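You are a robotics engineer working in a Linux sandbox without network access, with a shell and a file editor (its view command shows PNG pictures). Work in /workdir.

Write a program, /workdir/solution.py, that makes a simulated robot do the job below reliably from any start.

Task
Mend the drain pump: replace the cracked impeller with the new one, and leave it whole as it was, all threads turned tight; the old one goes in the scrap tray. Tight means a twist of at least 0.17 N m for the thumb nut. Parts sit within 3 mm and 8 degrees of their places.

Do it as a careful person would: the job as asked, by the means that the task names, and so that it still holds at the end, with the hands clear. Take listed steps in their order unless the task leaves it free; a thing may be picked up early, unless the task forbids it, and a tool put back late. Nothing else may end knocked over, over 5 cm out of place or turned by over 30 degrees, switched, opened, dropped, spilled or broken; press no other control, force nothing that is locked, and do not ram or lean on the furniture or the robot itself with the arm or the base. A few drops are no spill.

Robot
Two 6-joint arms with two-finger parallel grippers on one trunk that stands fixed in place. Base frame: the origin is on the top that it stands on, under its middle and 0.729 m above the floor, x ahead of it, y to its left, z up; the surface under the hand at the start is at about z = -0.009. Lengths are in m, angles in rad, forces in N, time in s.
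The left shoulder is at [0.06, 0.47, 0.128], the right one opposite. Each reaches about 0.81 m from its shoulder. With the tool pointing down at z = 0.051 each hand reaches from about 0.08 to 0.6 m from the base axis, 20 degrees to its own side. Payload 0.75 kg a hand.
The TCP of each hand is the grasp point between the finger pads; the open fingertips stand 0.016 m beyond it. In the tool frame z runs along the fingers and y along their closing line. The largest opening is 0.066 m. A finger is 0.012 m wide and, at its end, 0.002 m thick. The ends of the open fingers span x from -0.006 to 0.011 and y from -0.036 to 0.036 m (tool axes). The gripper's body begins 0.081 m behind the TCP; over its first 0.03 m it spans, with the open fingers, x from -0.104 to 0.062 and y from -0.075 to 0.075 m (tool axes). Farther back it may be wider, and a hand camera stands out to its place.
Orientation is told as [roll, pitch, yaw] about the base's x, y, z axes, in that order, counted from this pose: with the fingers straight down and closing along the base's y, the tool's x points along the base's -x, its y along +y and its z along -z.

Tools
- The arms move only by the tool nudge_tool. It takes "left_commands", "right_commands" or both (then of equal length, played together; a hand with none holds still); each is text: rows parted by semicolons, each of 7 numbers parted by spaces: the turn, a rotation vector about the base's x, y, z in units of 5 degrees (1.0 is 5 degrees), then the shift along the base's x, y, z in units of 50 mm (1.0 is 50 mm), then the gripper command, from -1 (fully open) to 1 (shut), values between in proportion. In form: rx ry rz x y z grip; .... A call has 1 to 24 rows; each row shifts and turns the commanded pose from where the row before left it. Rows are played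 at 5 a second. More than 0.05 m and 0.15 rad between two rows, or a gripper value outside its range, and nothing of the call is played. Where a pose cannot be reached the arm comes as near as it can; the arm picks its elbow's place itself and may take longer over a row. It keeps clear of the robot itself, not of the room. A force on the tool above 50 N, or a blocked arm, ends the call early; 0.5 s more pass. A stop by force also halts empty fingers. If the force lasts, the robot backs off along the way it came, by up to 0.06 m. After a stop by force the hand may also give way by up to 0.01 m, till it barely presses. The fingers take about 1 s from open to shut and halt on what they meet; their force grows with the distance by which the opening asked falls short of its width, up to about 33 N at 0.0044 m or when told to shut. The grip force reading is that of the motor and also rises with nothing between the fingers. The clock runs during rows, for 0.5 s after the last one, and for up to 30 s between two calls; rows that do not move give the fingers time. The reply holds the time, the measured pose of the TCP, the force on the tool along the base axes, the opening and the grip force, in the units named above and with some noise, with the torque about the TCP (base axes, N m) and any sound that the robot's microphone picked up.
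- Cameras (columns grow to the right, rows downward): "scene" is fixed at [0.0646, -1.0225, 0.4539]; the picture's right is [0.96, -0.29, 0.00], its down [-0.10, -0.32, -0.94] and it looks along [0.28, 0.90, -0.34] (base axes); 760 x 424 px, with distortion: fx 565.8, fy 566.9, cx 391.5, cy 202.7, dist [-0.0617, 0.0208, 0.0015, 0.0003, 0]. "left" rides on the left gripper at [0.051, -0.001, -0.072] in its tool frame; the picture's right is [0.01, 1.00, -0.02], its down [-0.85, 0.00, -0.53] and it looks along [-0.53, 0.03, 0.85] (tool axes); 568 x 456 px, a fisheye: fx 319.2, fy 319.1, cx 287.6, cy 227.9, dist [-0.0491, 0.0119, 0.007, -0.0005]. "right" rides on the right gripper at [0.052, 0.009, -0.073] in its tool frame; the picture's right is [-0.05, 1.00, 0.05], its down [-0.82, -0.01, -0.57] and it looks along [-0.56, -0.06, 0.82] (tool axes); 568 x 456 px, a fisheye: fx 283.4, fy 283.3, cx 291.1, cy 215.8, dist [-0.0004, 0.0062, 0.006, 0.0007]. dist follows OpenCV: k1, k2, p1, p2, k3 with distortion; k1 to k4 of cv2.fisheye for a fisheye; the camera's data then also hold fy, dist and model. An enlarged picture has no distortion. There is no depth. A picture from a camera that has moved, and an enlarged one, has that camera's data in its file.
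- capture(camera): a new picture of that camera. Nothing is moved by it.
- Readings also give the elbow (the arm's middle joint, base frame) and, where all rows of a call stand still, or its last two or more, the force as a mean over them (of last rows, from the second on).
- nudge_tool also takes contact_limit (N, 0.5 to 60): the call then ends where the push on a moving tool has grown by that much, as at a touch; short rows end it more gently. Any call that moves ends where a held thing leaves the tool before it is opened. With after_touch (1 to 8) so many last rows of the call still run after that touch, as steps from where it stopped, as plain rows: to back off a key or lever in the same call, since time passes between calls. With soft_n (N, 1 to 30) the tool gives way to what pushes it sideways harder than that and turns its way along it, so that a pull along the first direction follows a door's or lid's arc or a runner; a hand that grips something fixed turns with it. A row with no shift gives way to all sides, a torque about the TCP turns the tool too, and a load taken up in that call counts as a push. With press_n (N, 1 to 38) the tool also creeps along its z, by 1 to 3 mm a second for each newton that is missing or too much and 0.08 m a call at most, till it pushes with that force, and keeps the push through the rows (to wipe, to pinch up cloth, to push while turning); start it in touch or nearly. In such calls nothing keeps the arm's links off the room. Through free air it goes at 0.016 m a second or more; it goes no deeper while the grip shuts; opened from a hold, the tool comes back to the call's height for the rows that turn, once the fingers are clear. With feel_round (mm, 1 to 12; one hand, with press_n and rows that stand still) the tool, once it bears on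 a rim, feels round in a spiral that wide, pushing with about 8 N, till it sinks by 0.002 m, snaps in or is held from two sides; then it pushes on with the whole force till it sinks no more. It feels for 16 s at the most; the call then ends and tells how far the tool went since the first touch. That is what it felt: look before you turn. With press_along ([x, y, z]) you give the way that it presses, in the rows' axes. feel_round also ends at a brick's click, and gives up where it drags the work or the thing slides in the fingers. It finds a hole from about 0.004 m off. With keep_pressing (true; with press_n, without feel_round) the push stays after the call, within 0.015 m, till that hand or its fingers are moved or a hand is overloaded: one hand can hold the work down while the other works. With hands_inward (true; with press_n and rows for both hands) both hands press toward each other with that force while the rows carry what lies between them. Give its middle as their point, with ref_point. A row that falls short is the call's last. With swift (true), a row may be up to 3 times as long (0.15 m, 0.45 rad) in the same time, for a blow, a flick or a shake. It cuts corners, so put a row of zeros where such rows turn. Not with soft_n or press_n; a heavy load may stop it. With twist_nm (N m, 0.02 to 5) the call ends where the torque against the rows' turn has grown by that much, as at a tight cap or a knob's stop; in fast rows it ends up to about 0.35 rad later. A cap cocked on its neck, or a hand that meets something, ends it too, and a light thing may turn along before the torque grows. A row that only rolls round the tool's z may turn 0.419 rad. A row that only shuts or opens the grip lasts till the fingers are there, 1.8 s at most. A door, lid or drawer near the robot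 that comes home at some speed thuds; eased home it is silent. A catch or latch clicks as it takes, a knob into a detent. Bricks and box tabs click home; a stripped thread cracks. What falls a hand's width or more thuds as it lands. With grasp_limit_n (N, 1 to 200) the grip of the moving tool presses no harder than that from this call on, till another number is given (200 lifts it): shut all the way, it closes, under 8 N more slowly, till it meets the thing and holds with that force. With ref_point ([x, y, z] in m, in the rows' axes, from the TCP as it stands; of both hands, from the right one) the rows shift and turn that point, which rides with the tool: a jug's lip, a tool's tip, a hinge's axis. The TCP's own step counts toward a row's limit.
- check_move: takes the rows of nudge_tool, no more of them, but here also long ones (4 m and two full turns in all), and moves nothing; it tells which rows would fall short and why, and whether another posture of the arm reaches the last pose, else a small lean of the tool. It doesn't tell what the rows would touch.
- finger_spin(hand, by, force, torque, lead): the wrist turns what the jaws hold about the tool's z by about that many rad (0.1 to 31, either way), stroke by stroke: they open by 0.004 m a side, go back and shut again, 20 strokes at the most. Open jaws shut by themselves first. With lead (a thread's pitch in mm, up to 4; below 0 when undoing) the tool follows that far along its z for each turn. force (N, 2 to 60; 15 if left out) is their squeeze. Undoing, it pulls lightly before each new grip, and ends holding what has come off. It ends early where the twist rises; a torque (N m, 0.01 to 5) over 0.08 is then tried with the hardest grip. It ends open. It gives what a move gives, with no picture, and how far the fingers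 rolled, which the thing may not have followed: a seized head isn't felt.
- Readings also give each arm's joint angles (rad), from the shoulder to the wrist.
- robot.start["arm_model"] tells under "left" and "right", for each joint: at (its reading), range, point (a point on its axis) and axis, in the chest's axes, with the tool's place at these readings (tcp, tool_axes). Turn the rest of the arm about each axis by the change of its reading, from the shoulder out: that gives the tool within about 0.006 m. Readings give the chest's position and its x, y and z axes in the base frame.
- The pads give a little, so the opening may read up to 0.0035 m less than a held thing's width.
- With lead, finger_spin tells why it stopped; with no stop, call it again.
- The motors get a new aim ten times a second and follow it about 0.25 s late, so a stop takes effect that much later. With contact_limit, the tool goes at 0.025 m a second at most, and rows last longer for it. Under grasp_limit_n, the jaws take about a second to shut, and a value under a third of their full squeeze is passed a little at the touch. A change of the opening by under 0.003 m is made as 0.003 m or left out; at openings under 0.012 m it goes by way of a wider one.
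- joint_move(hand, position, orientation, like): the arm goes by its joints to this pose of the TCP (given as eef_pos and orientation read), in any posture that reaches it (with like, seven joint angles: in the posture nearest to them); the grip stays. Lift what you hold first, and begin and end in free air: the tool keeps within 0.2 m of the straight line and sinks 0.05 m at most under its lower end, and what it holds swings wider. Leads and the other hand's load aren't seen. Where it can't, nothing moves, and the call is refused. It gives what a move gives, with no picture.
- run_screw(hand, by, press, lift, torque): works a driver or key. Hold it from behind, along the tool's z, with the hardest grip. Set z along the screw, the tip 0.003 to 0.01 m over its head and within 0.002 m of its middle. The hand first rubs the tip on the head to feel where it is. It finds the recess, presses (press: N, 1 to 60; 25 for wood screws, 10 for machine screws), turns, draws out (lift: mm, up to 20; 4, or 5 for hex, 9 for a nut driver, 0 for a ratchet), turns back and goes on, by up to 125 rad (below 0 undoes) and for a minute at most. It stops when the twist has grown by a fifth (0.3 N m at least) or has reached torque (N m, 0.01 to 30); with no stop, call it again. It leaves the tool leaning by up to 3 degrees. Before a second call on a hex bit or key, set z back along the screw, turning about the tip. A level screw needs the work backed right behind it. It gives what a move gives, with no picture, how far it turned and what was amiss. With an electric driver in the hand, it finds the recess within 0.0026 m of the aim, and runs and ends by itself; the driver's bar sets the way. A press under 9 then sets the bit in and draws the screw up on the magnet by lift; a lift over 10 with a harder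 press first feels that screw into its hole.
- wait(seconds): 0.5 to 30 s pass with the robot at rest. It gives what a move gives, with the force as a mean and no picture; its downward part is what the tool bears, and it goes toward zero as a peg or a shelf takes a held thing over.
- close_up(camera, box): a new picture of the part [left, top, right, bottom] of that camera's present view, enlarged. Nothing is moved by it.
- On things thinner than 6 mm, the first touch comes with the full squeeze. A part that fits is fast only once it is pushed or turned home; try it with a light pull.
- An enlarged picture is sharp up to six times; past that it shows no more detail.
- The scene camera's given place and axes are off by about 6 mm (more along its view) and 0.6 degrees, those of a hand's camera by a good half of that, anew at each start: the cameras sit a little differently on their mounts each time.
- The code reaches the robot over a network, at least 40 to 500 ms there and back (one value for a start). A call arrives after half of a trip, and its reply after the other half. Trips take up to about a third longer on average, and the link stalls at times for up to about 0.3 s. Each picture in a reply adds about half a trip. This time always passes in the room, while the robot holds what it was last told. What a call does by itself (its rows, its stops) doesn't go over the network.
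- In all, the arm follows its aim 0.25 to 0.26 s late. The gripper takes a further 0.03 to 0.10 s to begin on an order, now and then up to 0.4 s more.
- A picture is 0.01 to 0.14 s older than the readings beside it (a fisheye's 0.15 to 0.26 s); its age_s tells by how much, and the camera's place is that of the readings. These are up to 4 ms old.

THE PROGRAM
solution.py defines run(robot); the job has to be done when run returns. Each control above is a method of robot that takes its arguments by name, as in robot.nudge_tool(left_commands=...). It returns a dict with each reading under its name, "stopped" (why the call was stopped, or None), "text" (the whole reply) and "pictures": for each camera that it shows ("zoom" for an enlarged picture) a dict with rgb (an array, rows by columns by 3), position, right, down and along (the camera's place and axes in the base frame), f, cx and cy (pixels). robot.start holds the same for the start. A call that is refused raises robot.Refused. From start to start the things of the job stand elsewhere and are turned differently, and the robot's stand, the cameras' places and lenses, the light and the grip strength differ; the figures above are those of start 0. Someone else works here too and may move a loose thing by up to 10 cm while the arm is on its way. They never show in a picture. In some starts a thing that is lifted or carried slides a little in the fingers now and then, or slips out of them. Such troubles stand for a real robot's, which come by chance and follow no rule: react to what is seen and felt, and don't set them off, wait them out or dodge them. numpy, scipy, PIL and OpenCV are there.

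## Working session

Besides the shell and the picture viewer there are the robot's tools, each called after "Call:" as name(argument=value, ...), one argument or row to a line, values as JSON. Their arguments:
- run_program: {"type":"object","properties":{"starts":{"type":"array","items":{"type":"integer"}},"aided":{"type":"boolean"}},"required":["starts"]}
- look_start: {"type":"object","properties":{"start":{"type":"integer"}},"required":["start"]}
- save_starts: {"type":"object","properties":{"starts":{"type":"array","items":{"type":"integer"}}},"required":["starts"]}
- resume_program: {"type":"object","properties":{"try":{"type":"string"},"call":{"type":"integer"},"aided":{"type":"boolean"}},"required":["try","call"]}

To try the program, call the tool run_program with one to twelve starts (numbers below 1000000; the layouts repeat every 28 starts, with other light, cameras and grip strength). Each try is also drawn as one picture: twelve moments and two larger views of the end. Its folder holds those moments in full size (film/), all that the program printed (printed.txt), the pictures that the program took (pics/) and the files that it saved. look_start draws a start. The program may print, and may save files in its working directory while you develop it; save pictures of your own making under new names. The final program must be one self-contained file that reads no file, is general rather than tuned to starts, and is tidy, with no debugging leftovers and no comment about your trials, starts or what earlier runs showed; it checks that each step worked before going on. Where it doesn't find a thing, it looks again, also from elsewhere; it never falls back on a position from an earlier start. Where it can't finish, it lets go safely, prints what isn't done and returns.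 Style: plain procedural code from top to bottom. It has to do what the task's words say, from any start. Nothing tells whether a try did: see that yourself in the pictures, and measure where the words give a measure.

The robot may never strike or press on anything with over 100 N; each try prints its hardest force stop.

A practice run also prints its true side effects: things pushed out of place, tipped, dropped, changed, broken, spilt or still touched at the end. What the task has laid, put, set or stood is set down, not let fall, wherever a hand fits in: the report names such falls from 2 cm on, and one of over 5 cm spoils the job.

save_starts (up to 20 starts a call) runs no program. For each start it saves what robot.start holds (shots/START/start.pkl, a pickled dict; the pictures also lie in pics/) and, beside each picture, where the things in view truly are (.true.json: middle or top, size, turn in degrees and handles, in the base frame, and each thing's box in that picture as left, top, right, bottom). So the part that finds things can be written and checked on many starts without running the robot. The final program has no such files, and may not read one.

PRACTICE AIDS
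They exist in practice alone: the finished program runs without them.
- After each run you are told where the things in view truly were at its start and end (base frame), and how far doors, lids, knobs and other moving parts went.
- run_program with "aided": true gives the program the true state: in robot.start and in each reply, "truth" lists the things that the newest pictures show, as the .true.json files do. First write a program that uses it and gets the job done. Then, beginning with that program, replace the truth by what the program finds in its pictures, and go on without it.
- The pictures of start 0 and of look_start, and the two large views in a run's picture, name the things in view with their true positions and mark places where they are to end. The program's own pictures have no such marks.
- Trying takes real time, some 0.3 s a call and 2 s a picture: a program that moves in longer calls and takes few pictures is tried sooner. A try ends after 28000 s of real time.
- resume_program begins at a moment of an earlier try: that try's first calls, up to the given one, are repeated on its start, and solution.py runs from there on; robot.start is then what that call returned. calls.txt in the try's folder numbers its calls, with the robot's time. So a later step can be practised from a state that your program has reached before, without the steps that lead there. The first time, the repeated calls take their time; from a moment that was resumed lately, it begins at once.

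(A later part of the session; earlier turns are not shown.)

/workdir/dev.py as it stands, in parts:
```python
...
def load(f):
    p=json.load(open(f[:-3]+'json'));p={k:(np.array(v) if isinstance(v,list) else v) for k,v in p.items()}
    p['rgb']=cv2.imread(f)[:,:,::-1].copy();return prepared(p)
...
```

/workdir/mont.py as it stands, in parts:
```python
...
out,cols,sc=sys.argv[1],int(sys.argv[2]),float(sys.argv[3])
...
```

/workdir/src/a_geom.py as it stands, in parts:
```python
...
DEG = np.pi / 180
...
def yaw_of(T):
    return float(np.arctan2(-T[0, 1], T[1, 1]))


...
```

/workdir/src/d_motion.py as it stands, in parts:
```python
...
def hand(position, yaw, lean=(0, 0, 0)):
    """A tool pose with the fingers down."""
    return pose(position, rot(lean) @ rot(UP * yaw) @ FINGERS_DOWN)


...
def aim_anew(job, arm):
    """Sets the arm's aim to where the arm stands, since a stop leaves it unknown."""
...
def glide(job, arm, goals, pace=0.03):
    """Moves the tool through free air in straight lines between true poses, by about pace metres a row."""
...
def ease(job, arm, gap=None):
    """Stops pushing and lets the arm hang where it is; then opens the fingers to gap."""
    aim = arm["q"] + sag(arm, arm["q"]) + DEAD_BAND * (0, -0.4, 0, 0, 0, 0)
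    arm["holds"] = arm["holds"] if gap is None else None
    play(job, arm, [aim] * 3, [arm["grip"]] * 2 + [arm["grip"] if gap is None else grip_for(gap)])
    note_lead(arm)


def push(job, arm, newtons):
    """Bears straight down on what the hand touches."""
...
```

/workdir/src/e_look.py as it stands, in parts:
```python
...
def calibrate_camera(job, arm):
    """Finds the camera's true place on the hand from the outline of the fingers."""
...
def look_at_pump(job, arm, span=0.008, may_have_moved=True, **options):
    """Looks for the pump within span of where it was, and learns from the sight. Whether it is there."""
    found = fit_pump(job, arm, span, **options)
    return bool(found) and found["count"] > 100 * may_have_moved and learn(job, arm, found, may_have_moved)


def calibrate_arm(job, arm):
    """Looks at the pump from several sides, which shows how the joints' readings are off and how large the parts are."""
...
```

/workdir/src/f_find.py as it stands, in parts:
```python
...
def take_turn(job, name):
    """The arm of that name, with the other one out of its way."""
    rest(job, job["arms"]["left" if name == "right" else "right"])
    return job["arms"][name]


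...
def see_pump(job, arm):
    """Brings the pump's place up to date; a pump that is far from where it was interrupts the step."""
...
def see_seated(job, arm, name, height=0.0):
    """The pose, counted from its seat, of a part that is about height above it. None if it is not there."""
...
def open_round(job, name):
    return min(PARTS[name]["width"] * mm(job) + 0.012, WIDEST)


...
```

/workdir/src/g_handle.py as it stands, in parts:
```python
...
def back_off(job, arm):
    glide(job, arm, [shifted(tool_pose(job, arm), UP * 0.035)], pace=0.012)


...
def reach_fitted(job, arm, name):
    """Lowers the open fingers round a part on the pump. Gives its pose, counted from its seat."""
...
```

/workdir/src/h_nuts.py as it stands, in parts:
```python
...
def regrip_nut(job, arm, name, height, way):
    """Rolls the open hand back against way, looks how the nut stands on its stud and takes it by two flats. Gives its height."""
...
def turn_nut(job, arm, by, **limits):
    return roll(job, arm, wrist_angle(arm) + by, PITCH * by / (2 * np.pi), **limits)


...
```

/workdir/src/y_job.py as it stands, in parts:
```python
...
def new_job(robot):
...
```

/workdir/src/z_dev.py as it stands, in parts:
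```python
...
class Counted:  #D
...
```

View /workdir/runs/042_start157/film.png

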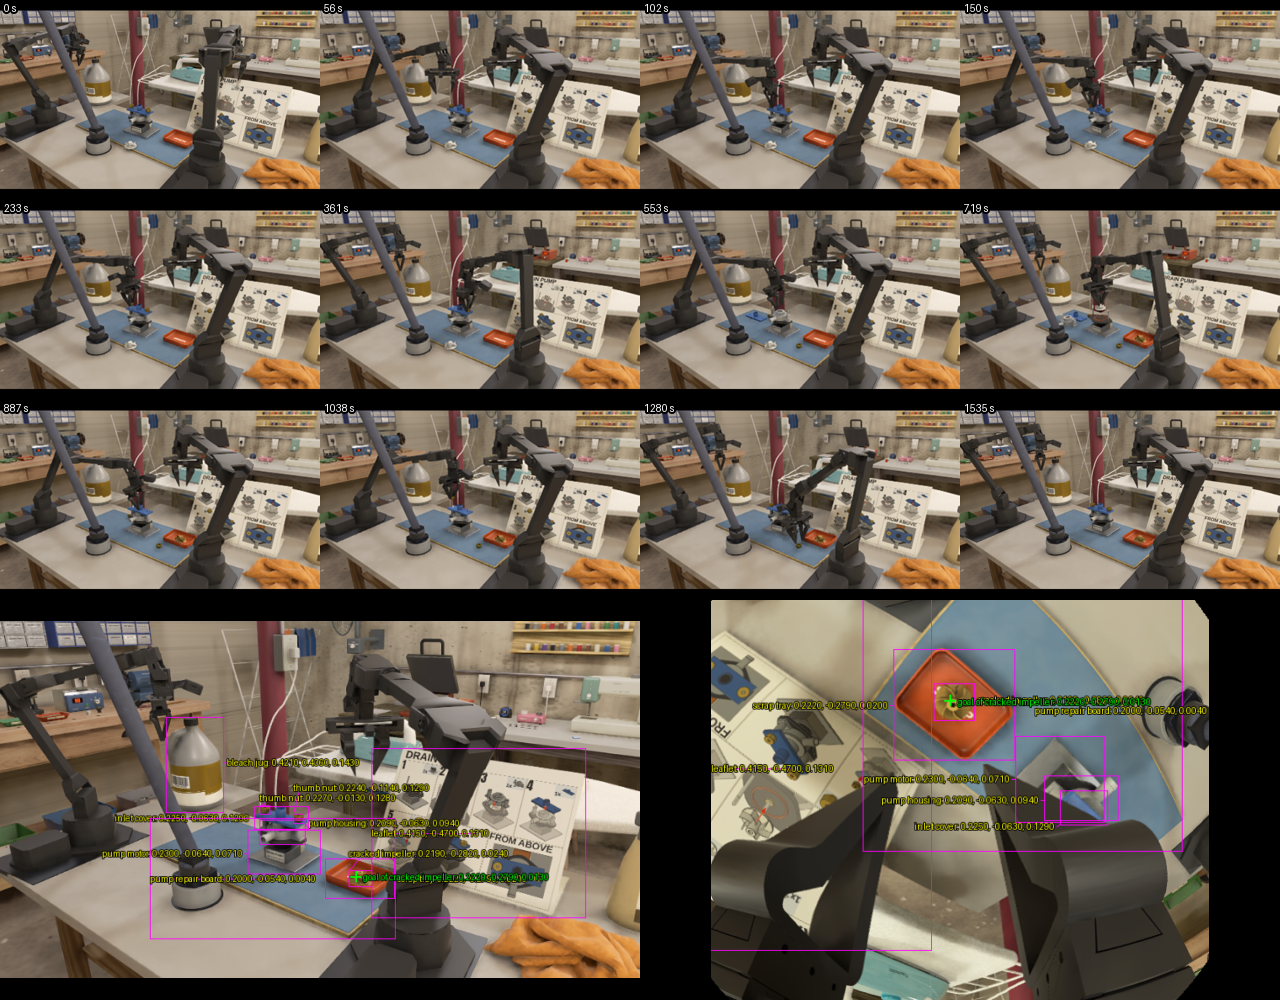

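```bash
cd /workdir; ls runs/042_start157; tail -30 runs/042_start157/calls.txt | cut -c1-250
```

```text
calls.txt
film
film.png
pics
printed.txt
solution.py
888 1494.6 s nudge_tool
889 1495.9 s nudge_tool
890 1497.1 s nudge_tool
891 1498.4 s nudge_tool
892 1499.6 s nudge_tool
893 1500.9 s nudge_tool
894 1502.1 s nudge_tool
895 1503.4 s nudge_tool
896 1504.6 s nudge_tool
897 1506.0 s nudge_tool
898 1507.2 s nudge_tool
899 1508.5 s nudge_tool
900 1509.7 s nudge_tool
901 1511.0 s nudge_tool
902 1512.2 s nudge_tool
903 1513.5 s nudge_tool
904 1514.8 s nudge_tool
905 1516.0 s nudge_tool
906 1516.3 s close_up
907 1518.0 s nudge_tool
908 1519.2 s nudge_tool
909 1520.9 s nudge_tool
910 1522.7 s nudge_tool
911 1523.1 s close_up
912 1523.8 s close_up
913 1526.6 s wait
914 1527.7 s joint_move
915 1529.5 s wait
916 1530.6 s joint_move
917 1535.3 s nudge_tool
```

Call:
run_program(
  starts=[168,169,170,171,172,173,174,176,177,178,179,184],
)

```text
start 168: the program ran to its end; ended at 1248 s after 731 calls; force stops 0; side effects: none; picture: runs/043_start168/film.png
truly, at the start (base frame, m): new impeller middle [0.29, -0.18, 0.013], turned 11.0 degrees; pump housing middle [0.254, -0.04, 0.086], turned -79.0 degrees; inlet cover middle [0.27, -0.037, 0.119], turned -79.0 degrees; thumb nut middle [0.261, 0.012, 0.119], turned -79.0 degrees; thumb nut middle [0.28, -0.086, 0.119], turned -79.0 degrees; scrap top [0.377, -0.286, 0.006], turned 91.0 degrees; canning jar middle [0.418, 0.467, 0.047], turned -130.0 degrees; scrap tray middle [0.377, -0.286, 0.013], turned 91.0 degrees; pump motor middle [0.275, -0.036, 0.063], turned -79.0 degrees; pump repair board middle [0.267, -0.044, -0.003], turned -82.0 degrees; leaflet middle [0.566, -0.348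, 0.123], turned -84.0 degrees
truly, at the end (base frame, m): new impeller middle [0.268, -0.037, 0.08], turned 98.0 degrees; pump housing middle [0.252, -0.039, 0.086], turned -78.0 degrees; inlet cover middle [0.268, -0.037, 0.119], turned -79.0 degrees; thumb nut middle [0.259, 0.012, 0.119], turned -175.0 degrees; thumb nut middle [0.277, -0.085, 0.119], turned -82.0 degrees; cracked impeller middle [0.365, -0.281, 0.017], turned -87.0 degrees; scrap top [0.377, -0.286, 0.006], turned 91.0 degrees; scrap tray middle [0.377, -0.286, 0.013], turned 91.0 degrees; canning jar middle [0.418, 0.467, 0.047], turned -130.0 degrees; pump motor middle [0.273, -0.036, 0.063], turned -79.0 degrees; pump repair board middle [0.266, -0.043, -0.003], turned -82.0 degrees; leaflet middle [0.566, -0.348, 0.123], turned -84.0 degrees
truly, parts that move: iron heat dial turns from 0 (shut) to 270 (open) degrees: 0 at the start, 0 to 0 on the way, 0 at the end
The new impeller is in, the pump is closed with both nuts tight, and the old impeller lies in the tray.

start 169: the program ran to its end; ended at 1094 s after 804 calls; force stops 0; side effects: none; picture: runs/043_start169/film.png
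truly, at the start (base frame, m): new impeller middle [0.174, -0.085, 0.015], turned 141.0 degrees; pump housing middle [0.227, 0.033, 0.085], turned -81.0 degrees; inlet cover middle [0.242, 0.035, 0.118], turned -81.0 degrees; thumb nut middle [0.235, 0.083, 0.118], turned -81.0 degrees; thumb nut middle [0.25, -0.012, 0.118], turned -81.0 degrees; scrap top [0.363, -0.199, 0.009], turned 103.0 degrees; scrap tray middle [0.363, -0.199, 0.016], turned 103.0 degrees; pump motor middle [0.247, 0.036, 0.063], turned -81.0 degrees; pump repair board middle [0.246, 0.02, -0.001], turned -77.0 degrees; leaflet middle [0.567, -0.276, 0.126], turned -77.0 degrees; empty jar middle [0.384, -0.417, 0.052], turned -77.0 degrees; iron heat dial middle [0.733, 0.136, 0.229], turned to 0.0 degrees (shut 0.0, open 270.0); iron middle [0.729, 0.15, 0.226], turned -77.0 degrees
truly, at the end (base frame, m): new impeller middle [0.243, 0.036, 0.08], turned 151.0 degrees; pump housing middle [0.228, 0.036, 0.085], turned -87.0 degrees; inlet cover middle [0.243, 0.037, 0.118], turned -87.0 degrees; thumb nut middle [0.241, 0.084, 0.118], turned -16.0 degrees; thumb nut middle [0.247, -0.012, 0.118], turned 58.0 degrees; cracked impeller middle [0.347, -0.202, 0.019], turned -77.0 degrees; scrap top [0.363, -0.198, 0.009], turned 103.0 degrees; empty jar middle [0.384, -0.417, 0.052], turned -77.0 degrees; scrap tray middle [0.363, -0.198, 0.016], turned 103.0 degrees; pump motor middle [0.248, 0.037, 0.063], turned -87.0 degrees; pump repair board middle [0.246, 0.02, -0.001], turned -77.0 degrees; leaflet middle [0.567, -0.276, 0.126], turned -77.0 degrees
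truly, parts that move: iron heat dial turns from 0 (shut) to 270 (open) degrees: 0 at the start, 0 to 0 on the way, 0 at the end
The new impeller is in, the pump is closed with both nuts tight, and the old impeller lies in the tray.

start 170: the program ran to its end; ended at 1513 s after 951 calls; force stops 0; side effects: none; picture: runs/043_start170/film.png
truly, at the start (base frame, m): new impeller middle [0.166, -0.26, 0.014], turned 72.0 degrees; pump housing middle [0.228, -0.026, 0.084], turned -74.0 degrees; inlet cover middle [0.243, -0.022, 0.117], turned -74.0 degrees; thumb nut middle [0.23, 0.024, 0.117], turned -74.0 degrees; thumb nut middle [0.256, -0.069, 0.117], turned -74.0 degrees; scrap top [0.279, -0.181, 0.007], turned 180.0 degrees; pump motor middle [0.247, -0.021, 0.062], turned -74.0 degrees; pump repair board middle [0.243, -0.042, -0.002], turned -86.0 degrees; scrap tray middle [0.279, -0.181, 0.014], turned 180.0 degrees; leaflet middle [0.514, -0.385, 0.124], turned -86.0 degrees
truly, at the end (base frame, m): new impeller middle [0.238, -0.027, 0.079], turned 96.0 degrees; pump housing middle [0.222, -0.029, 0.084], turned -85.0 degrees; inlet cover middle [0.238, -0.026, 0.117], turned -85.0 degrees; thumb nut middle [0.233, 0.021, 0.117], turned 18.0 degrees; thumb nut middle [0.242, -0.075, 0.117], turned 56.0 degrees; cracked impeller middle [0.272, -0.183, 0.018], turned 60.0 degrees; scrap top [0.279, -0.181, 0.007], turned 180.0 degrees; scrap tray middle [0.279, -0.181, 0.014], turned 180.0 degrees; stain remover bottle middle [0.407, 0.456, 0.107], turned -124.0 degrees; pump motor middle [0.243, -0.026, 0.062], turned -85.0 degrees; leaflet middle [0.514, -0.385, 0.124], turned -86.0 degrees; pump repair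 board middle [0.243, -0.042, -0.002], turned -86.0 degrees
The new impeller is in, the pump is closed with both nuts tight, and the old impeller lies in the tray.

start 171: the program ran to its end; ended at 1203 s after 863 calls; force stops 0; side effects: none; picture: runs/043_start171/film.png
truly, at the start (base frame, m): new impeller middle [0.194, -0.264, 0.014], turned -67.0 degrees; pump housing middle [0.248, -0.057, 0.09], turned -85.0 degrees; inlet cover middle [0.264, -0.056, 0.125], turned -85.0 degrees; thumb nut middle [0.259, -0.004, 0.125], turned -85.0 degrees; thumb nut middle [0.269, -0.108, 0.125], turned -85.0 degrees; scrap top [0.344, -0.309, 0.007], turned 90.0 degrees; scrap tray middle [0.344, -0.309, 0.014], turned 90.0 degrees; leaflet middle [0.526, -0.416, 0.125], turned -91.0 degrees; pump motor middle [0.269, -0.055, 0.066], turned -85.0 degrees; pump repair board middle [0.265, -0.072, -0.002], turned -89.0 degrees; cream pillowcase middle [0.768, -0.447, 0.155], its own corners [[0.647, -0.266, 0.152], [0.648, -0.273, 0.154], [0.646, -0.272, 0.156], [0.654, -0.268, 0.157]], 28% lying open
truly, at the end (base frame, m): pump housing middle [0.248, -0.055, 0.09], turned -90.0 degrees; inlet cover middle [0.264, -0.055, 0.125], turned -90.0 degrees; thumb nut middle [0.265, -0.004, 0.125], turned -77.0 degrees; thumb nut middle [0.265, -0.108, 0.125], turned 54.0 degrees; cracked impeller middle [0.338, -0.306, 0.018], turned -89.0 degrees; scrap top [0.343, -0.309, 0.007], turned 90.0 degrees; scrap tray middle [0.343, -0.309, 0.014], turned 90.0 degrees; pump motor middle [0.27, -0.056, 0.066], turned -90.0 degrees; pump repair board middle [0.264, -0.072, -0.002], turned -89.0 degrees; leaflet middle [0.526, -0.416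, 0.125], turned -91.0 degrees
The new impeller is in, the pump is closed with both nuts tight, and the old impeller lies in the tray.

start 172: the program ran to its end; ended at 1374 s after 883 calls; force stops 0; side effects: none; picture: runs/043_start172/film.png
truly, at the start (base frame, m): new impeller middle [0.192, -0.22, 0.018], turned 177.0 degrees; pump housing middle [0.256, -0.075, 0.09], turned -98.0 degrees; inlet cover middle [0.272, -0.078, 0.123], turned -98.0 degrees; thumb nut middle [0.279, -0.029, 0.123], turned -98.0 degrees; thumb nut middle [0.265, -0.126, 0.123], turned -98.0 degrees; scrap top [0.362, -0.26, 0.011], turned 102.0 degrees; pump motor middle [0.277, -0.078, 0.067], turned -98.0 degrees; pump repair board middle [0.272, -0.054, 0.002], turned -84.0 degrees; leaflet middle [0.563, -0.367, 0.129], turned -85.0 degrees; scrap tray middle [0.362, -0.26, 0.018], turned 102.0 degrees; orange t-shirt middle [0.364, -0.714, 0.022], its own corners (two of the hem, then the upper outer ends) [[0.382, -0.72, -0.003], [0.342, -0.666, -0.003], [0.317, -0.632, 0.001], [0.437, -0.78, -0.003]], the middle of its top edge [0.351, -0.6, -0.003], 24% lying open
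truly, at the end (base frame, m): new impeller middle [0.268, -0.073, 0.084], turned -163.0 degrees; pump housing middle [0.252, -0.071, 0.09], turned -100.0 degrees; inlet cover middle [0.267, -0.073, 0.123], turned -100.0 degrees; thumb nut middle [0.276, -0.024, 0.123], turned -40.0 degrees; thumb nut middle [0.259, -0.121, 0.123], turned 70.0 degrees; cracked impeller middle [0.355, -0.259, 0.022], turned -78.0 degrees; scrap top [0.361, -0.26, 0.011], turned 102.0 degrees; scrap tray middle [0.361, -0.26, 0.018], turned 102.0 degrees; pump motor middle [0.273, -0.074, 0.067], turned -100.0 degrees; floor soap jug middle [0.419, 0.472, 0.106], turned 132.0 degrees; pump repair board middle [0.271, -0.055, 0.002], turned -84.0 degrees; leaflet middle [0.563, -0.367, 0.129], turned -85.0 degrees
The new impeller is in, the pump is closed with both nuts tight, and the old impeller lies in the tray.

start 173: the program ran to its end; ended at 1128 s after 819 calls; force stops 0; side effects: none; picture: runs/043_start173/film.png
truly, at the start (base frame, m): new impeller middle [0.137, -0.084, 0.02], turned 23.0 degrees; pump housing middle [0.236, -0.01, 0.092], turned -71.0 degrees; inlet cover middle [0.251, -0.005, 0.125], turned -71.0 degrees; thumb nut middle [0.235, 0.042, 0.125], turned -71.0 degrees; thumb nut middle [0.268, -0.052, 0.125], turned -71.0 degrees; scrap top [0.356, -0.232, 0.013], turned 88.0 degrees; pump motor middle [0.256, -0.004, 0.069], turned -71.0 degrees; scrap tray middle [0.356, -0.232, 0.02], turned 88.0 degrees; pump repair board middle [0.256, -0.02, 0.004], turned -84.0 degrees; leaflet middle [0.536, -0.354, 0.131], turned -84.0 degrees; iron heat dial middle [0.753, 0.034, 0.237], turned to 0.0 degrees (shut 0.0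, open 270.0); iron middle [0.751, 0.049, 0.234], turned -84.0 degrees
truly, at the end (base frame, m): new impeller middle [0.25, -0.007, 0.086], turned -16.0 degrees; pump housing middle [0.235, -0.011, 0.092], turned -72.0 degrees; inlet cover middle [0.25, -0.007, 0.125], turned -72.0 degrees; thumb nut middle [0.236, 0.041, 0.125], turned 162.0 degrees; thumb nut middle [0.265, -0.054, 0.125], turned -58.0 degrees; cracked impeller middle [0.349, -0.229, 0.024], turned -92.0 degrees; scrap top [0.355, -0.232, 0.013], turned 88.0 degrees; scrap tray middle [0.355, -0.232, 0.02], turned 88.0 degrees; pump motor middle [0.255, -0.005, 0.069], turned -73.0 degrees; leaflet middle [0.536, -0.354, 0.131], turned -84.0 degrees; pump repair board middle [0.255, -0.02, 0.004], turned -84.0 degrees
truly, parts that move: iron heat dial turns from 0 (shut) to 270 (open) degrees: 0 at the start, 0 to 0 on the way, 0 at the end
Interrupted at the left nut: stopped in row 5 (left hand): the held thing left the tool; the commanded pose is now the measured one
The new impeller is in, the pump is closed with both nuts tight, and the old impeller lies in the tray.

start 174: the program ran to its end; ended at 1234 s after 794 calls; force stops 0; side effects: none; picture: runs/043_start174/film.png
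truly, at the start (base frame, m): new impeller middle [0.208, -0.163, 0.013], turned 79.0 degrees; pump housing middle [0.255, 0.006, 0.087], turned -83.0 degrees; inlet cover middle [0.272, 0.008, 0.121], turned -83.0 degrees; thumb nut middle [0.265, 0.058, 0.121], turned -83.0 degrees; thumb nut middle [0.278, -0.042, 0.121], turned -83.0 degrees; scrap top [0.411, -0.22, 0.006], turned 110.0 degrees; pump motor middle [0.276, 0.008, 0.064], turned -83.0 degrees; scrap tray middle [0.411, -0.22, 0.013], turned 110.0 degrees; pump repair board middle [0.28, -0.007, -0.004], turned -76.0 degrees; leaflet middle [0.608, -0.295, 0.123], turned -76.0 degrees; iron heat dial middle [0.763, 0.122, 0.225], turned to 0.0 degrees (shut 0.0, open 270.0); iron middle [0.76, 0.135, 0.222], turned -76.0 degrees
truly, at the end (base frame, m): new impeller middle [0.279, 0.007, 0.081], turned 92.0 degrees; pump housing middle [0.262, 0.007, 0.087], turned -90.0 degrees; inlet cover middle [0.279, 0.008, 0.121], turned -90.0 degrees; thumb nut middle [0.279, 0.058, 0.121], turned -25.0 degrees; thumb nut middle [0.28, -0.044, 0.121], turned -166.0 degrees; cracked impeller middle [0.404, -0.222, 0.017], turned -69.0 degrees; scrap top [0.41, -0.22, 0.006], turned 110.0 degrees; scrap tray middle [0.41, -0.22, 0.013], turned 110.0 degrees; canning jar middle [0.367, 0.516, 0.046], turned -108.0 degrees; pump motor middle [0.284, 0.007, 0.064], turned -90.0 degrees; pump repair board middle [0.279, -0.007, -0.004], turned -76.0 degrees
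truly, parts that move: iron heat dial turns from 0 (shut) to 270 (open) degrees: 0 at the start, 0 to 0 on the way, 0 at the end
The new impeller is in, the pump is closed with both nuts tight, and the old impeller lies in the tray.

start 176: the program ran to its end; ended at 1235 s after 820 calls; force stops 0; side effects: none; picture: runs/043_start176/film.png
truly, at the start (base frame, m): new impeller middle [0.17, -0.252, 0.018], turned -171.0 degrees; pump housing middle [0.227, -0.027, 0.089], turned -87.0 degrees; inlet cover middle [0.243, -0.026, 0.122], turned -87.0 degrees; thumb nut middle [0.241, 0.023, 0.122], turned -87.0 degrees; thumb nut middle [0.246, -0.075, 0.122], turned -87.0 degrees; scrap top [0.289, -0.284, 0.011], turned 92.0 degrees; washing soda box middle [0.416, 0.464, 0.091], turned 22.0 degrees; leaflet middle [0.471, -0.43, 0.128], turned -94.0 degrees; cream pillowcase middle [0.715, -0.447, 0.159], its own corners [[0.605, -0.259, 0.156], [0.605, -0.266, 0.158], [0.603, -0.265, 0.159], [0.612, -0.261, 0.16]], 28% lying open; scrap tray middle [0.289, -0.284, 0.018], turned 92.0 degrees; ironing board middle [0.723, -0.352, -0.286], turned -92.0 degrees; gloss black can middle [0.396, -0.789, 0.091], turned -69.0 degrees; orange t-shirt middle [0.231, -0.709, 0.022], its own corners (two of the hem, then the upper outer ends) [[0.248, -0.718, -0.003], [0.216, -0.658, -0.003], [0.196, -0.621, 0.001], [0.294, -0.784, -0.003]], the middle of its top edge [0.234, -0.595, -0.003], 24% lying open
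truly, at the end (base frame, m): pump housing middle [0.227, -0.024, 0.089], turned -90.0 degrees; inlet cover middle [0.243, -0.024, 0.122], turned -90.0 degrees; thumb nut middle [0.242, 0.025, 0.122], turned 134.0 degrees; thumb nut middle [0.244, -0.074, 0.122], turned -102.0 degrees; cracked impeller middle [0.283, -0.288, 0.022], turned -87.0 degrees; scrap top [0.289, -0.284, 0.011], turned 92.0 degrees; scrap tray middle [0.289, -0.284, 0.018], turned 92.0 degrees; washing soda box middle [0.416, 0.464, 0.091], turned 22.0 degrees; leaflet middle [0.471, -0.43, 0.128], turned -94.0 degrees; pump motor middle [0.248, -0.024, 0.067], turned -89.0 degrees; pump repair board middle [0.235, -0.042, 0.001], turned -92.0 degrees
The new impeller is in, the pump is closed with both nuts tight, and the old impeller lies in the tray.

start 177: the program ran to its end; ended at 1243 s after 774 calls; force stops 0; side effects: none; picture: runs/043_start177/film.png
truly, at the start (base frame, m): new impeller middle [0.098, -0.159, 0.015], turned -37.0 degrees; pump housing middle [0.217, -0.025, 0.094], turned -74.0 degrees; inlet cover middle [0.233, -0.02, 0.129], turned -74.0 degrees; thumb nut middle [0.219, 0.029, 0.129], turned -74.0 degrees; thumb nut middle [0.247, -0.069, 0.129], turned -74.0 degrees; scrap top [0.336, -0.206, 0.012], turned 14.0 degrees; empty jar middle [0.355, -0.417, 0.055], turned 127.0 degrees; scrap tray middle [0.336, -0.206, 0.019], turned 14.0 degrees; leaflet middle [0.556, -0.302, 0.13], turned -75.0 degrees; pump motor middle [0.238, -0.019, 0.07], turned -74.0 degrees; pump repair board middle [0.211, -0.003, 0.003], turned -75.0 degrees
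truly, at the end (base frame, m): pump housing middle [0.211, -0.021, 0.094], turned -78.0 degrees; inlet cover middle [0.227, -0.017, 0.129], turned -78.0 degrees; thumb nut middle [0.217, 0.033, 0.129], turned -169.0 degrees; thumb nut middle [0.238, -0.067, 0.129], turned 15.0 degrees; cracked impeller middle [0.333, -0.21, 0.023], turned -164.0 degrees; scrap top [0.336, -0.206, 0.012], turned 14.0 degrees; empty jar middle [0.355, -0.417, 0.055], turned 127.0 degrees; scrap tray middle [0.336, -0.206, 0.019], turned 14.0 degrees; pump motor middle [0.232, -0.016, 0.07], turned -78.0 degrees; leaflet middle [0.556, -0.302, 0.13], turned -75.0 degrees; pump repair board middle [0.211, -0.003, 0.003], turned -75.0 degrees; wood glue bottle middle [-0.154, 0.345, 0.072], turned 49.0 degrees
truly, parts that move: iron heat dial turns from 0 (shut) to 270 (open) degrees: 0 at the start, 0 to 0 on the way, 0 at the end
The new impeller is in, the pump is closed with both nuts tight, and the old impeller lies in the tray.

start 178: the program ran to its end; ended at 1224 s after 900 calls; force stops 0; side effects: none; picture: runs/043_start178/film.png
truly, at the start (base frame, m): new impeller middle [0.294, -0.151, 0.019], turned 62.0 degrees; pump housing middle [0.274, -0.005, 0.093], turned -83.0 degrees; inlet cover middle [0.29, -0.003, 0.126], turned -83.0 degrees; thumb nut middle [0.284, 0.047, 0.126], turned -83.0 degrees; thumb nut middle [0.296, -0.053, 0.126], turned -83.0 degrees; scrap top [0.422, -0.232, 0.012], turned 108.0 degrees; pump motor middle [0.295, -0.002, 0.069], turned -83.0 degrees; pump repair board middle [0.295, -0.014, 0.003], turned -75.0 degrees; scrap tray middle [0.422, -0.232, 0.019], turned 108.0 degrees; canning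 jar middle [0.355, -0.468, 0.052], turned -152.0 degrees; leaflet middle [0.63, -0.271, 0.129], turned -75.0 degrees; iron heat dial middle [0.777, 0.119, 0.236], turned to 0.0 degrees (shut 0.0, open 270.0); iron middle [0.774, 0.133, 0.232], turned -75.0 degrees
truly, at the end (base frame, m): new impeller middle [0.295, 0.001, 0.087], turned 156.0 degrees; pump housing middle [0.278, 0.0, 0.093], turned -84.0 degrees; inlet cover middle [0.294, 0.002, 0.126], turned -83.0 degrees; thumb nut middle [0.289, 0.051, 0.126], turned -135.0 degrees; thumb nut middle [0.3, -0.049, 0.126], turned -4.0 degrees; cracked impeller middle [0.409, -0.23, 0.023], turned -72.0 degrees; scrap top [0.421, -0.232, 0.012], turned 108.0 degrees; canning jar middle [0.355, -0.468, 0.052], turned -152.0 degrees; scrap tray middle [0.421, -0.232, 0.019], turned 108.0 degrees; pump motor middle [0.299, 0.001, 0.069], turned -84.0 degrees; pump repair board middle [0.295, -0.013, 0.003], turned -75.0 degrees
truly, parts that move: iron heat dial turns from 0 (shut) to 270 (open) degrees: 0 at the start, 0 to 0 on the way, 0 at the end
The new impeller is in, the pump is closed with both nuts tight, and the old impeller lies in the tray.

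start 179: the program ran to its end; ended at 1182 s after 762 calls; force stops 0; side effects: none; picture: runs/043_start179/film.png
truly, at the start (base frame, m): new impeller middle [0.052, -0.116, 0.008], turned -39.0 degrees; pump housing middle [0.194, -0.035, 0.087], turned -88.0 degrees; inlet cover middle [0.211, -0.034, 0.121], turned -88.0 degrees; thumb nut middle [0.209, 0.016, 0.121], turned -88.0 degrees; thumb nut middle [0.213, -0.085, 0.121], turned -88.0 degrees; scrap top [0.27, -0.247, 0.006], turned 64.0 degrees; pump motor middle [0.216, -0.034, 0.063], turned -88.0 degrees; scrap tray middle [0.27, -0.247, 0.013], turned 64.0 degrees; leaflet middle [0.459, -0.395, 0.123], turned -89.0 degrees; pump repair board middle [0.204, -0.025, -0.004], turned -90.0 degrees; iron heat dial middle [0.704, -0.021, 0.234], turned to 0.0 degrees (shut 0.0, open 270.0); iron middle [0.704, -0.005, 0.23], turned -90.0 degrees; cream pillowcase middle [0.701, -0.41, 0.153], its own corners [[0.583, -0.226, 0.151], [0.584, -0.233, 0.152], [0.582, -0.232, 0.154], [0.59, -0.228, 0.155]], 28% lying open; ironing board middle [0.705, -0.314, -0.291], turned -90.0 degrees
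truly, at the end (base frame, m): new impeller middle [0.211, -0.036, 0.081], turned -145.0 degrees; pump housing middle [0.195, -0.036, 0.087], turned -89.0 degrees; inlet cover middle [0.211, -0.036, 0.121], turned -89.0 degrees; thumb nut middle [0.211, 0.015, 0.121], turned -2.0 degrees; thumb nut middle [0.212, -0.087, 0.121], turned 163.0 degrees; cracked impeller middle [0.258, -0.246, 0.017], turned -115.0 degrees; scrap top [0.269, -0.247, 0.006], turned 64.0 degrees; scrap tray middle [0.269, -0.247, 0.013], turned 64.0 degrees; leaflet middle [0.459, -0.395, 0.123], turned -89.0 degrees; pump motor middle [0.216, -0.036, 0.063], turned -90.0 degrees; pump repair board middle [0.204, -0.025, -0.004], turned -90.0 degrees
truly, parts that move: iron heat dial turns from 0 (shut) to 270 (open) degrees: 0 at the start, 0 to 0 on the way, 0 at the end
The new impeller is in, the pump is closed with both nuts tight, and the old impeller lies in the tray.

start 184: the program ran to its end; ended at 1235 s after 803 calls; force stops 0; side effects: none; picture: runs/043_start184/film.png
truly, at the start (base frame, m): new impeller middle [0.123, -0.061, 0.014], turned -24.0 degrees; pump housing middle [0.206, 0.008, 0.088], turned -81.0 degrees; inlet cover middle [0.222, 0.011, 0.123], turned -81.0 degrees; thumb nut middle [0.214, 0.061, 0.123], turned -81.0 degrees; thumb nut middle [0.23, -0.04, 0.123], turned -81.0 degrees; scrap top [0.324, -0.199, 0.007], turned 101.0 degrees; pump motor middle [0.227, 0.012, 0.065], turned -81.0 degrees; scrap tray middle [0.324, -0.199, 0.014], turned 101.0 degrees; pump repair board middle [0.208, 0.014, -0.003], turned -78.0 degrees; leaflet middle [0.524, -0.287, 0.124], turned -78.0 degrees; iron heat dial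 middle [0.696, 0.123, 0.228], turned to 0.0 degrees (shut 0.0, open 270.0); iron middle [0.693, 0.138, 0.225], turned -78.0 degrees
truly, at the end (base frame, m): new impeller middle [0.223, 0.009, 0.083], turned -24.0 degrees; pump housing middle [0.206, 0.006, 0.088], turned -82.0 degrees; inlet cover middle [0.223, 0.009, 0.123], turned -84.0 degrees; thumb nut middle [0.216, 0.06, 0.123], turned -69.0 degrees; thumb nut middle [0.229, -0.041, 0.123], turned -8.0 degrees; cracked impeller middle [0.315, -0.2, 0.018], turned -78.0 degrees; scrap top [0.323, -0.199, 0.007], turned 101.0 degrees; scrap tray middle [0.323, -0.199, 0.014], turned 101.0 degrees; leaflet middle [0.524, -0.287, 0.124], turned -78.0 degrees; pump motor middle [0.227, 0.01, 0.065], turned -83.0 degrees; pump repair board middle [0.208, 0.014, -0.003], turned -78.0 degrees
truly, parts that move: iron heat dial turns from 0 (shut) to 270 (open) degrees: 0 at the start, 0 to 0 on the way, 0 at the end
The new impeller is in, the pump is closed with both nuts tight, and the old impeller lies in the tray.
```

```bash
cd /workdir; cmp solution.py bak/final_041.py && echo same; for f in x1 x2 x3 x6 x7 x8; do echo "== $f"; head -40 $f.py | cut -c1-170; done; cat src/z_dev.py | cut -c1-200; ls runs/043_start171/pics | grep png | wc -l; ls runs/043_start171/pics | tail -5
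```

```text
same
== x1
def run(robot):
    robot=Counted(robot);job=new_job(robot);arm=job['arms']['right'];L=job['arms']['left']
    start=tool_pose(job,arm);ease(job,arm);state(job,arm,'eased')
    for n in (10,16,22,28,34):
        push(job,arm,-n);state(job,L,'   holder')
        play(job,arm,[arm['aim']]*2);state(job,arm,'again')
        ease(job,arm);state(job,arm,'eased')
        if tool_pose(job,arm)[2,3]>start[2,3]+.015: break
== x2
def run(robot):
    robot=Counted(robot);job=new_job(robot);arm=job['arms']['right'];arm['grip']=1.0;job['part']=None
    for way in (1,):
      for x in (0.13,0.17,0.2,0.23,0.26,0.29,0.33):
        ease(job,arm);a0=arm['side']*arm['q'][5];m0=arm['torque'][2]
        try:
            play(job,arm,[arm['aim']+np.r_[0,0,0,0,0,arm['side']*way*.005*k] for k in range(1,25)],twist_nm=x)
            print(way,x,'no stop',round(a0,3),round(arm['side']*arm['q'][5],3),m0,arm['torque'][2]);break
        except InterruptedError as e:
            print(way,x,round(a0,3),round(arm['side']*arm['q'][5],3),m0,arm['torque'][2],str(e)[:60]);aim_anew(job,arm)
== x3
STEPS=STEPS[:2]
== x6
def run(robot):
    robot=Counted(robot);job=new_job(robot);L,R=job['arms']['left'],job['arms']['right'];arm=R;name='old impeller'
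    yaw=job['x'][PUMP][3]+80*DEG
    set_fingers(job,arm,open_round(job,name))
    G=shifted(grasp_pose(job,name,seat(job,name),yaw),UP*.04)
    np.set_printoptions(formatter={'float':lambda x:'%5.1f'%x})
    def say(t):
        T=tool_pose(job,arm)@pose((0,0,.03));log(t,'tip',(T-G@pose((0,0,.03)))[:3,3]*1000,'q',(arm['q']-q0)*1000,'lead',(arm['aim']-arm['q'])*1000,'F',arm['force'])
    travel(job,arm,G);q0=arm['q'];say('arr ')
    for i in range(8): take_readings(job,robot.wait(seconds=.5));say('wait')
    for i in range(8): play(job,arm,[arm['aim']]*2);say('zero')
    for i in range(4): take_readings(job,robot.wait(seconds=.5));say('wait')
    for i in range(8): play(job,arm,[arm['aim']+np.array([0,0,0,0,1e-4,0])*(-1)**i]*2);say('tiny')
    for i in range(3): take_readings(job,robot.wait(seconds=.5));say('wait')
    for i in range(14):
        A=forward(arm,arm['aim'])[0];play(job,arm,[joints_for(arm,shifted(A,-UP*.001),arm['aim'])]*2);say('down')
    for i in range(4):
        A=forward(arm,arm['aim'])[0];play(job,arm,[joints_for(arm,shifted(A,-UP*.003),arm['aim'])]*6);say('dn 3')
        take_readings(job,robot.wait(seconds=.5));say('wait')
    for i in range(14):
        A=forward(arm,arm['aim'])[0];play(job,arm,[joints_for(arm,shifted(A,UP*.003),arm['aim'])]*2);say('up 3')
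== x7
_nj=new_job
def new_job(robot):
    job=_nj(robot);job['tints']={};job['done']=4;right=job['arms']['right']
    for a in job['arms'].values(): a['trim']=np.zeros(6);note_lead(a)
    hunt(job, right, "new impeller", pump_pose(job) @ pose((-0.07, -0.14, 0)))
    hunt(job, right, "tray", pump_pose(job) @ pose((0.04, -0.22, 0)))
    free_place(job,right,'right nut',(0.09, -0.1, 0))
    return job
== x8
def slide(job, arm, shift, G):
    J = forward(arm, arm["aim"])[1]
    start, swivel = arm["q"][0], np.linalg.solve(J, np.r_[shift, 0, 0, 0])[0]
    slack = G * DEAD_BAND[0] * (np.sign(swivel) - arm["lead"][0]) * (abs(swivel) > 0.0007)
    A = forward(arm, arm["aim"])[0]
    count = int(size(shift) / (3 * MM)) + 1
    lead = arm["lead"][0]
    play(job, arm, [joints_for(arm, shifted(A, J[:3, 0] * slack + shift * min(k / count, 1)), arm["aim"]) for k in range(1, count + 2)])
    slid = arm["q"][0] - start
    note_lead(arm)
    arm["lead"][0] = np.sign(slid) if abs(slid) > 0.0012 else np.clip(lead + (swivel + slack) / DEAD_BAND[0], -1, 1)
def creep2(job, arm, goal, tip, stride, gain, G):
    miss = miss_of(job, arm, goal, tip);tr=[]
    while -miss[2] > 0.8 * MM:
        before = -miss[2]
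        asked = min(stride, max(0.6 * before, min(before, 2.5 * MM)))
        slide(job, arm, np.r_[np.clip(miss[:2] * gain,-1.5*MM,1.5*MM), -asked], G)
        miss = miss_of(job, arm, goal, tip)
def settle2(job,arm,goal,tip,gz):
    for _ in range(8):
        miss=miss_of(job,arm,goal,tip)[:3]
        if (abs(miss)<np.array([.8,.8,1.3])*MM).all(): break
        slide(job,arm,miss*(.9,.9,gz),.7)
def run(robot):
    robot=Counted(robot);job=new_job(robot);rng=np.random.default_rng(1)
    for name in('right','left'):
        for a in job['arms'].values(): a.setdefault('trim',np.zeros(6));note_lead(a)
        arm=take_turn(job,name);res={}
        for k in range(12):
            P=np.array([rng.uniform(.21,.29),rng.uniform(-.04,.08)*arm['side'],rng.uniform(.155,.18)]);G=hand(P,heading(arm,P));off=np.r_[rng.normal(0,.02,2),.01];err=np.
            for m in 'ABC':
                glide(job,arm,[shifted(G,UP*.04+off),shifted(G,UP*.02+err)]);c=DEV['calls']
                creep2(job,arm,G,.03,*dict(A=(4*MM,.8,.7),B=(4*MM,1,.7),C=(4*MM,.9,.45))[m])
                res.setdefault(m,[]).append(np.r_[miss_of(job,arm,G,.03)*1000,DEV['calls']-c])
                ease(job,arm);c=DEV['calls'];H=shifted(G,e2)
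                if m=='A': settle(job,arm,H,.012,.8*MM,1.3*MM,.2)
                else: settle2(job,arm,H,.012,.7 if m=='B' else 1.1)
                res.setdefault('s'+m,[]).append(np.r_[miss_of(job,arm,H,.012)*1000,DEV['calls']-c])
        for m,r in sorted(res.items()): r=np.array(r);log('RES',name,m,np.hypot(r[:,0],r[:,1]).round(1),'z',r[:,2].round(1),'rms',np.sqrt((r**2).mean(0)).round(1))
import os, pickle, time, base64  #D
np.set_printoptions(precision=4, suppress=True, linewidth=200)  #D
DEV = {"n": 0, "calls": 0, "trace": [], "t0": time.time(), "truth": None}  #D
def log(*a):  #D
    with open("log.txt", "a") as f: print("[%d]" % DEV["calls"], *a, file=f)  #D
def trace(job, arm, reply):  #D
    DEV["trace"].append((DEV["calls"], arm["name"], arm["aim"].copy(), arm["q"].copy(), arm["force"], arm["torque"], arm["gap"], arm["holds"]))  #D
def state(job, arm, tag=""):  #D
    T = inv(pump_pose(job)) @ tool_pose(job, arm) @ pose((0, 0, FINGERTIP))  #D
    log("  *", tag, arm["name"], "tip", (T[:3, 3] / mm(job)).round(1), "lean", (T[:2, 2] / DEG).round(1), "F", arm["force"], "M", arm["torque"], "gap", arm["gap"], "lead", ((arm["aim"] - arm["q"] - sa
def tell(*names):  #D
    for t in DEV["truth"] or []:  #D
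        if any(n in t["name"] for n in names) and "centre" in t: log("   TRUE", t["name"], t["centre"], t.get("yaw"), t.get("tilt"), t.get("foot_top_z"), t["size"])  #D
def show(job, tag, picture, model, found, blockers=()):  #D
    DEV["n"] += 1  #D
    im = picture["rgb"][:, :, ::-1].copy()  #D
    rows = visible(picture, model, found["pose"], blockers)  #D
    if len(rows):  #D
        _, uv, n = projected(picture, rows, found["pose"]); o, st = edges_across(picture, uv, n, 3)  #D
        for (u, v), g in zip(uv, (st * (abs(o) < 1.3)).max(1) > .25): cv2.circle(im, (int(u * 16), int(v * 16)), 12, (0, 255, 0) if g else (0, 0, 255), -1, cv2.LINE_AA, 4)  #D
    name = "d%04d_%03d_%s" % (DEV["calls"], DEV["n"], tag.replace(" ", "_"))  #D
    cv2.putText(im, "%.2f %d" % (found["score"], found["count"]), (5, 40), 0, .7, (0, 255, 255), 2)  #D
    cv2.imwrite(name + ".jpg", im, [cv2.IMWRITE_JPEG_QUALITY, 85])  #D
    meta = {k: picture[k] for k in ("f", "cx", "cy", "position")}  #D
    with open("views.pkl", "ab") as f: pickle.dump(dict(name=name, tag=tag, meta=meta, found=found, scale=job["x"][SCALE], fitted=list(job["fitted"]), blockers=[({k: m[k] for k in ("faces", "first")},
    log("  saw", name, "score %.2f" % found["score"], found["count"])  #D
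def checkpoint(job, tag):  #D
    log("CHECKPOINT", tag, "real %.0f s" % (time.time() - DEV["t0"]), "clock", DEV.get("clock"), "pump", job["x"][PUMP])  #D
    keep = dict(job, robot=None, arms={k: dict(a, lens=dict(a["lens"], rgb=np.zeros(a["lens"]["rgb"].shape[:2] + (0,)))) for k, a in job["arms"].items()})  #D
    with open("states.pkl", "ab") as f: pickle.dump((DEV["calls"], tag, keep), f)  #D
    pickle.dump(DEV["trace"], open("trace.pkl", "wb"))  #D
class Counted:  #D
    def __init__(s, robot): s.r = robot; s.start = robot.start; s.Refused = robot.Refused  #D
    def __getattr__(s, k):  #D
        def f(**a):  #D
            DEV["calls"] += 1  #D
            r = getattr(s.r, k)(**a)  #D
            DEV["truth"] = r.get("truth"); DEV["clock"] = r.get("clock", DEV.get("clock"))  #D
            extra = [l for l in r["text"].split("\n") if not l.startswith(("left_", "right_", "chest", "clock", "left joints", "right joints", "stops so far"))]  #D
            if extra and k not in ("close_up", "capture"): log("TEXT", k, extra)  #D
            return r  #D
        return f  #D
def after_job(job): pass  #D
141
911_zoom.png
917_zoom.json
917_zoom.png
918_zoom.json
918_zoom.png
```

```bash
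cd /workdir && python3 - <<'E'
import pickle,base64
s=pickle.load(open('shots/28/start.pkl','rb'))
am=base64.b64encode(pickle.dumps(s['arm_model']))
open('x9.py','w').write('''
def run(robot):
    robot=Counted(robot)
    st=dict(robot.wait(seconds=1));st["arm_model"]=robot.start.get("arm_model") or pickle.loads(base64.b64decode(%r))
    st["pictures"]={n:robot.capture(camera=n)["pictures"][n] for n in ("left","right")}
    robot.start=st;job=new_job(robot);L,R=job["arms"]["left"],job["arms"]["right"]
    for arm in (L,R): aim_anew(job,arm);calibrate_camera(job,arm)
    for x,y,yaw in ((0.22,-0.12,0.3),(0.16,-0.06,0.8),(0.3,-0.1,1.3)):
        glide(job,R,[hand((x,y,0.3),yaw,(0.15,0.35,0))])
        if look_at_pump(job,R,0.11): break
    calibrate_arm(job,R);calibrate_arm(job,take_turn(job,"left"))
    job["fitted"][0]="new impeller"
    for side in ("left","right"):
        arm=take_turn(job,side);name=side+" nut";job["part"]=name
        h=reach_fitted(job,arm,name)[2,3];ease(job,arm)
        def nut_yaw():
            see_pump(job,arm);return yaw_of(see_seated(job,arm,name,h))/DEG
        regrip_nut(job,arm,name,h,1);y0=nut_yaw();push(job,arm,14);out=[]
        for k in range(16):
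            t=turn_nut(job,arm,.012 if k<14 else .1);out.append(round(float(t),2))
            if k>3 and max(out[-2:])<.5*max(out) and max(out)>.1: break
        print(name,"twist against undoing, step by step:",out,"peak",max(out),"nut yaw %%.0f -> %%.0f"%%(y0,nut_yaw()))
        ease(job,arm,open_round(job,name));back_off(job,arm)
'''%am)
E
python3 build.py x9.py; for s in 170 173 169 174; do tail -1 runs/043_start$s/calls.txt; done
python3 - <<'E'
import glob,json,os
for r in ['042_start157','043_start171','043_start176','043_start177']:
    fs=sorted(glob.glob(f'/workdir/runs/{r}/pics/*_zoom.png'));print(r,len(fs))
E
cat mont.py
```

```text
951 1512.6 s nudge_tool
819 1127.5 s nudge_tool
804 1094.4 s nudge_tool
794 1233.8 s nudge_tool
042_start157 145
043_start171 138
043_start176 130
043_start177 120
import sys
from PIL import Image, ImageDraw
# usage: mont.py out cols scale files...
out,cols,sc=sys.argv[1],int(sys.argv[2]),float(sys.argv[3])
fs=sys.argv[4:]
ims=[Image.open(f).convert('RGB') for f in fs]
ims=[i.resize((int(i.width*sc),int(i.height*sc)),Image.LANCZOS) for i in ims]
w=max(i.width for i in ims);h=max(i.height for i in ims)
W=Image.new('RGB',(w*cols,h*((len(ims)+cols-1)//cols)))
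for k,i in enumerate(ims):
    W.paste(i,(k%cols*w,k//cols*h))
    ImageDraw.Draw(W).text((k%cols*w+3,k//cols*h+3),fs[k].replace('runs/','').replace('pics/','')[-34:],fill=(255,255,0))
W.save(out,quality=90)
```

```bash
cd /workdir; ls -dt runs/* | head -3; cmp solution.py bak/final_041.py; tail -12 solution.py | cut -c1-160
```

```text
runs/043_start170
runs/043_start172
runs/043_start176
solution.py bak/final_041.py differ: byte 25054, line 545
    job["fitted"][0]="new impeller"
    for side in ("left","right"):
        arm=take_turn(job,side);name=side+" nut";job["part"]=name
        h=reach_fitted(job,arm,name)[2,3];ease(job,arm)
        def nut_yaw():
            see_pump(job,arm);return yaw_of(see_seated(job,arm,name,h))/DEG
        regrip_nut(job,arm,name,h,1);y0=nut_yaw();push(job,arm,14);out=[]
        for k in range(16):
            t=turn_nut(job,arm,.012 if k<14 else .1);out.append(round(float(t),2))
            if k>3 and max(out[-2:])<.5*max(out) and max(out)>.1: break
        print(name,"twist against undoing, step by step:",out,"peak",max(out),"nut yaw %.0f -> %.0f"%(y0,nut_yaw()))
        ease(job,arm,open_round(job,name));back_off(job,arm)
```

Call:
resume_program(
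  try="043_start170",
  call=951,
)

```text
start 170: the program ran to its end; ended at 1691 s after 116 calls; force stops 0; side effects: none; picture: runs/044_start170/film.png
truly, at the start (base frame, m): new impeller middle [0.166, -0.26, 0.014], turned 72.0 degrees; pump housing middle [0.228, -0.026, 0.084], turned -74.0 degrees; inlet cover middle [0.243, -0.022, 0.117], turned -74.0 degrees; thumb nut middle [0.23, 0.024, 0.117], turned -74.0 degrees; thumb nut middle [0.256, -0.069, 0.117], turned -74.0 degrees; scrap top [0.279, -0.181, 0.007], turned 180.0 degrees; pump motor middle [0.247, -0.021, 0.062], turned -74.0 degrees; pump repair board middle [0.243, -0.042, -0.002], turned -86.0 degrees; scrap tray middle [0.279, -0.181, 0.014], turned 180.0 degrees; leaflet middle [0.514, -0.385, 0.124], turned -86.0 degrees
truly, at the end (base frame, m): pump housing middle [0.222, -0.029, 0.084], turned -84.0 degrees; inlet cover middle [0.237, -0.026, 0.117], turned -84.0 degrees; thumb nut middle [0.233, 0.021, 0.117], turned 39.0 degrees; thumb nut middle [0.243, -0.075, 0.117], turned 77.0 degrees; cracked impeller middle [0.272, -0.183, 0.018], turned 60.0 degrees; scrap top [0.279, -0.181, 0.007], turned 180.0 degrees; pump motor middle [0.242, -0.026, 0.062], turned -84.0 degrees; pump repair board middle [0.243, -0.042, -0.002], turned -86.0 degrees; scrap tray middle [0.279, -0.181, 0.014], turned 180.0 degrees; stain remover bottle middle [0.407, 0.456, 0.107], turned -124.0 degrees; leaflet middle [0.514, -0.385, 0.124], turned -86.0 degrees
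left nut twist against undoing, step by step: [0.19, 0.16, 0.19, 0.19, 0.23, 0.22, 0.26, 0.23, 0.24, 0.17, 0.19, 0.21, 0.19, 0.21, 0.16, 0.13] peak 0.26 nut yaw 102 -> 123
right nut twist against undoing, step by step: [0.15, 0.22, 0.31, 0.3, 0.28, 0.27, 0.26, 0.28, 0.27, 0.29, 0.29, 0.24, 0.21, 0.23, 0.2, 0.1] peak 0.31 nut yaw 141 -> 160
```

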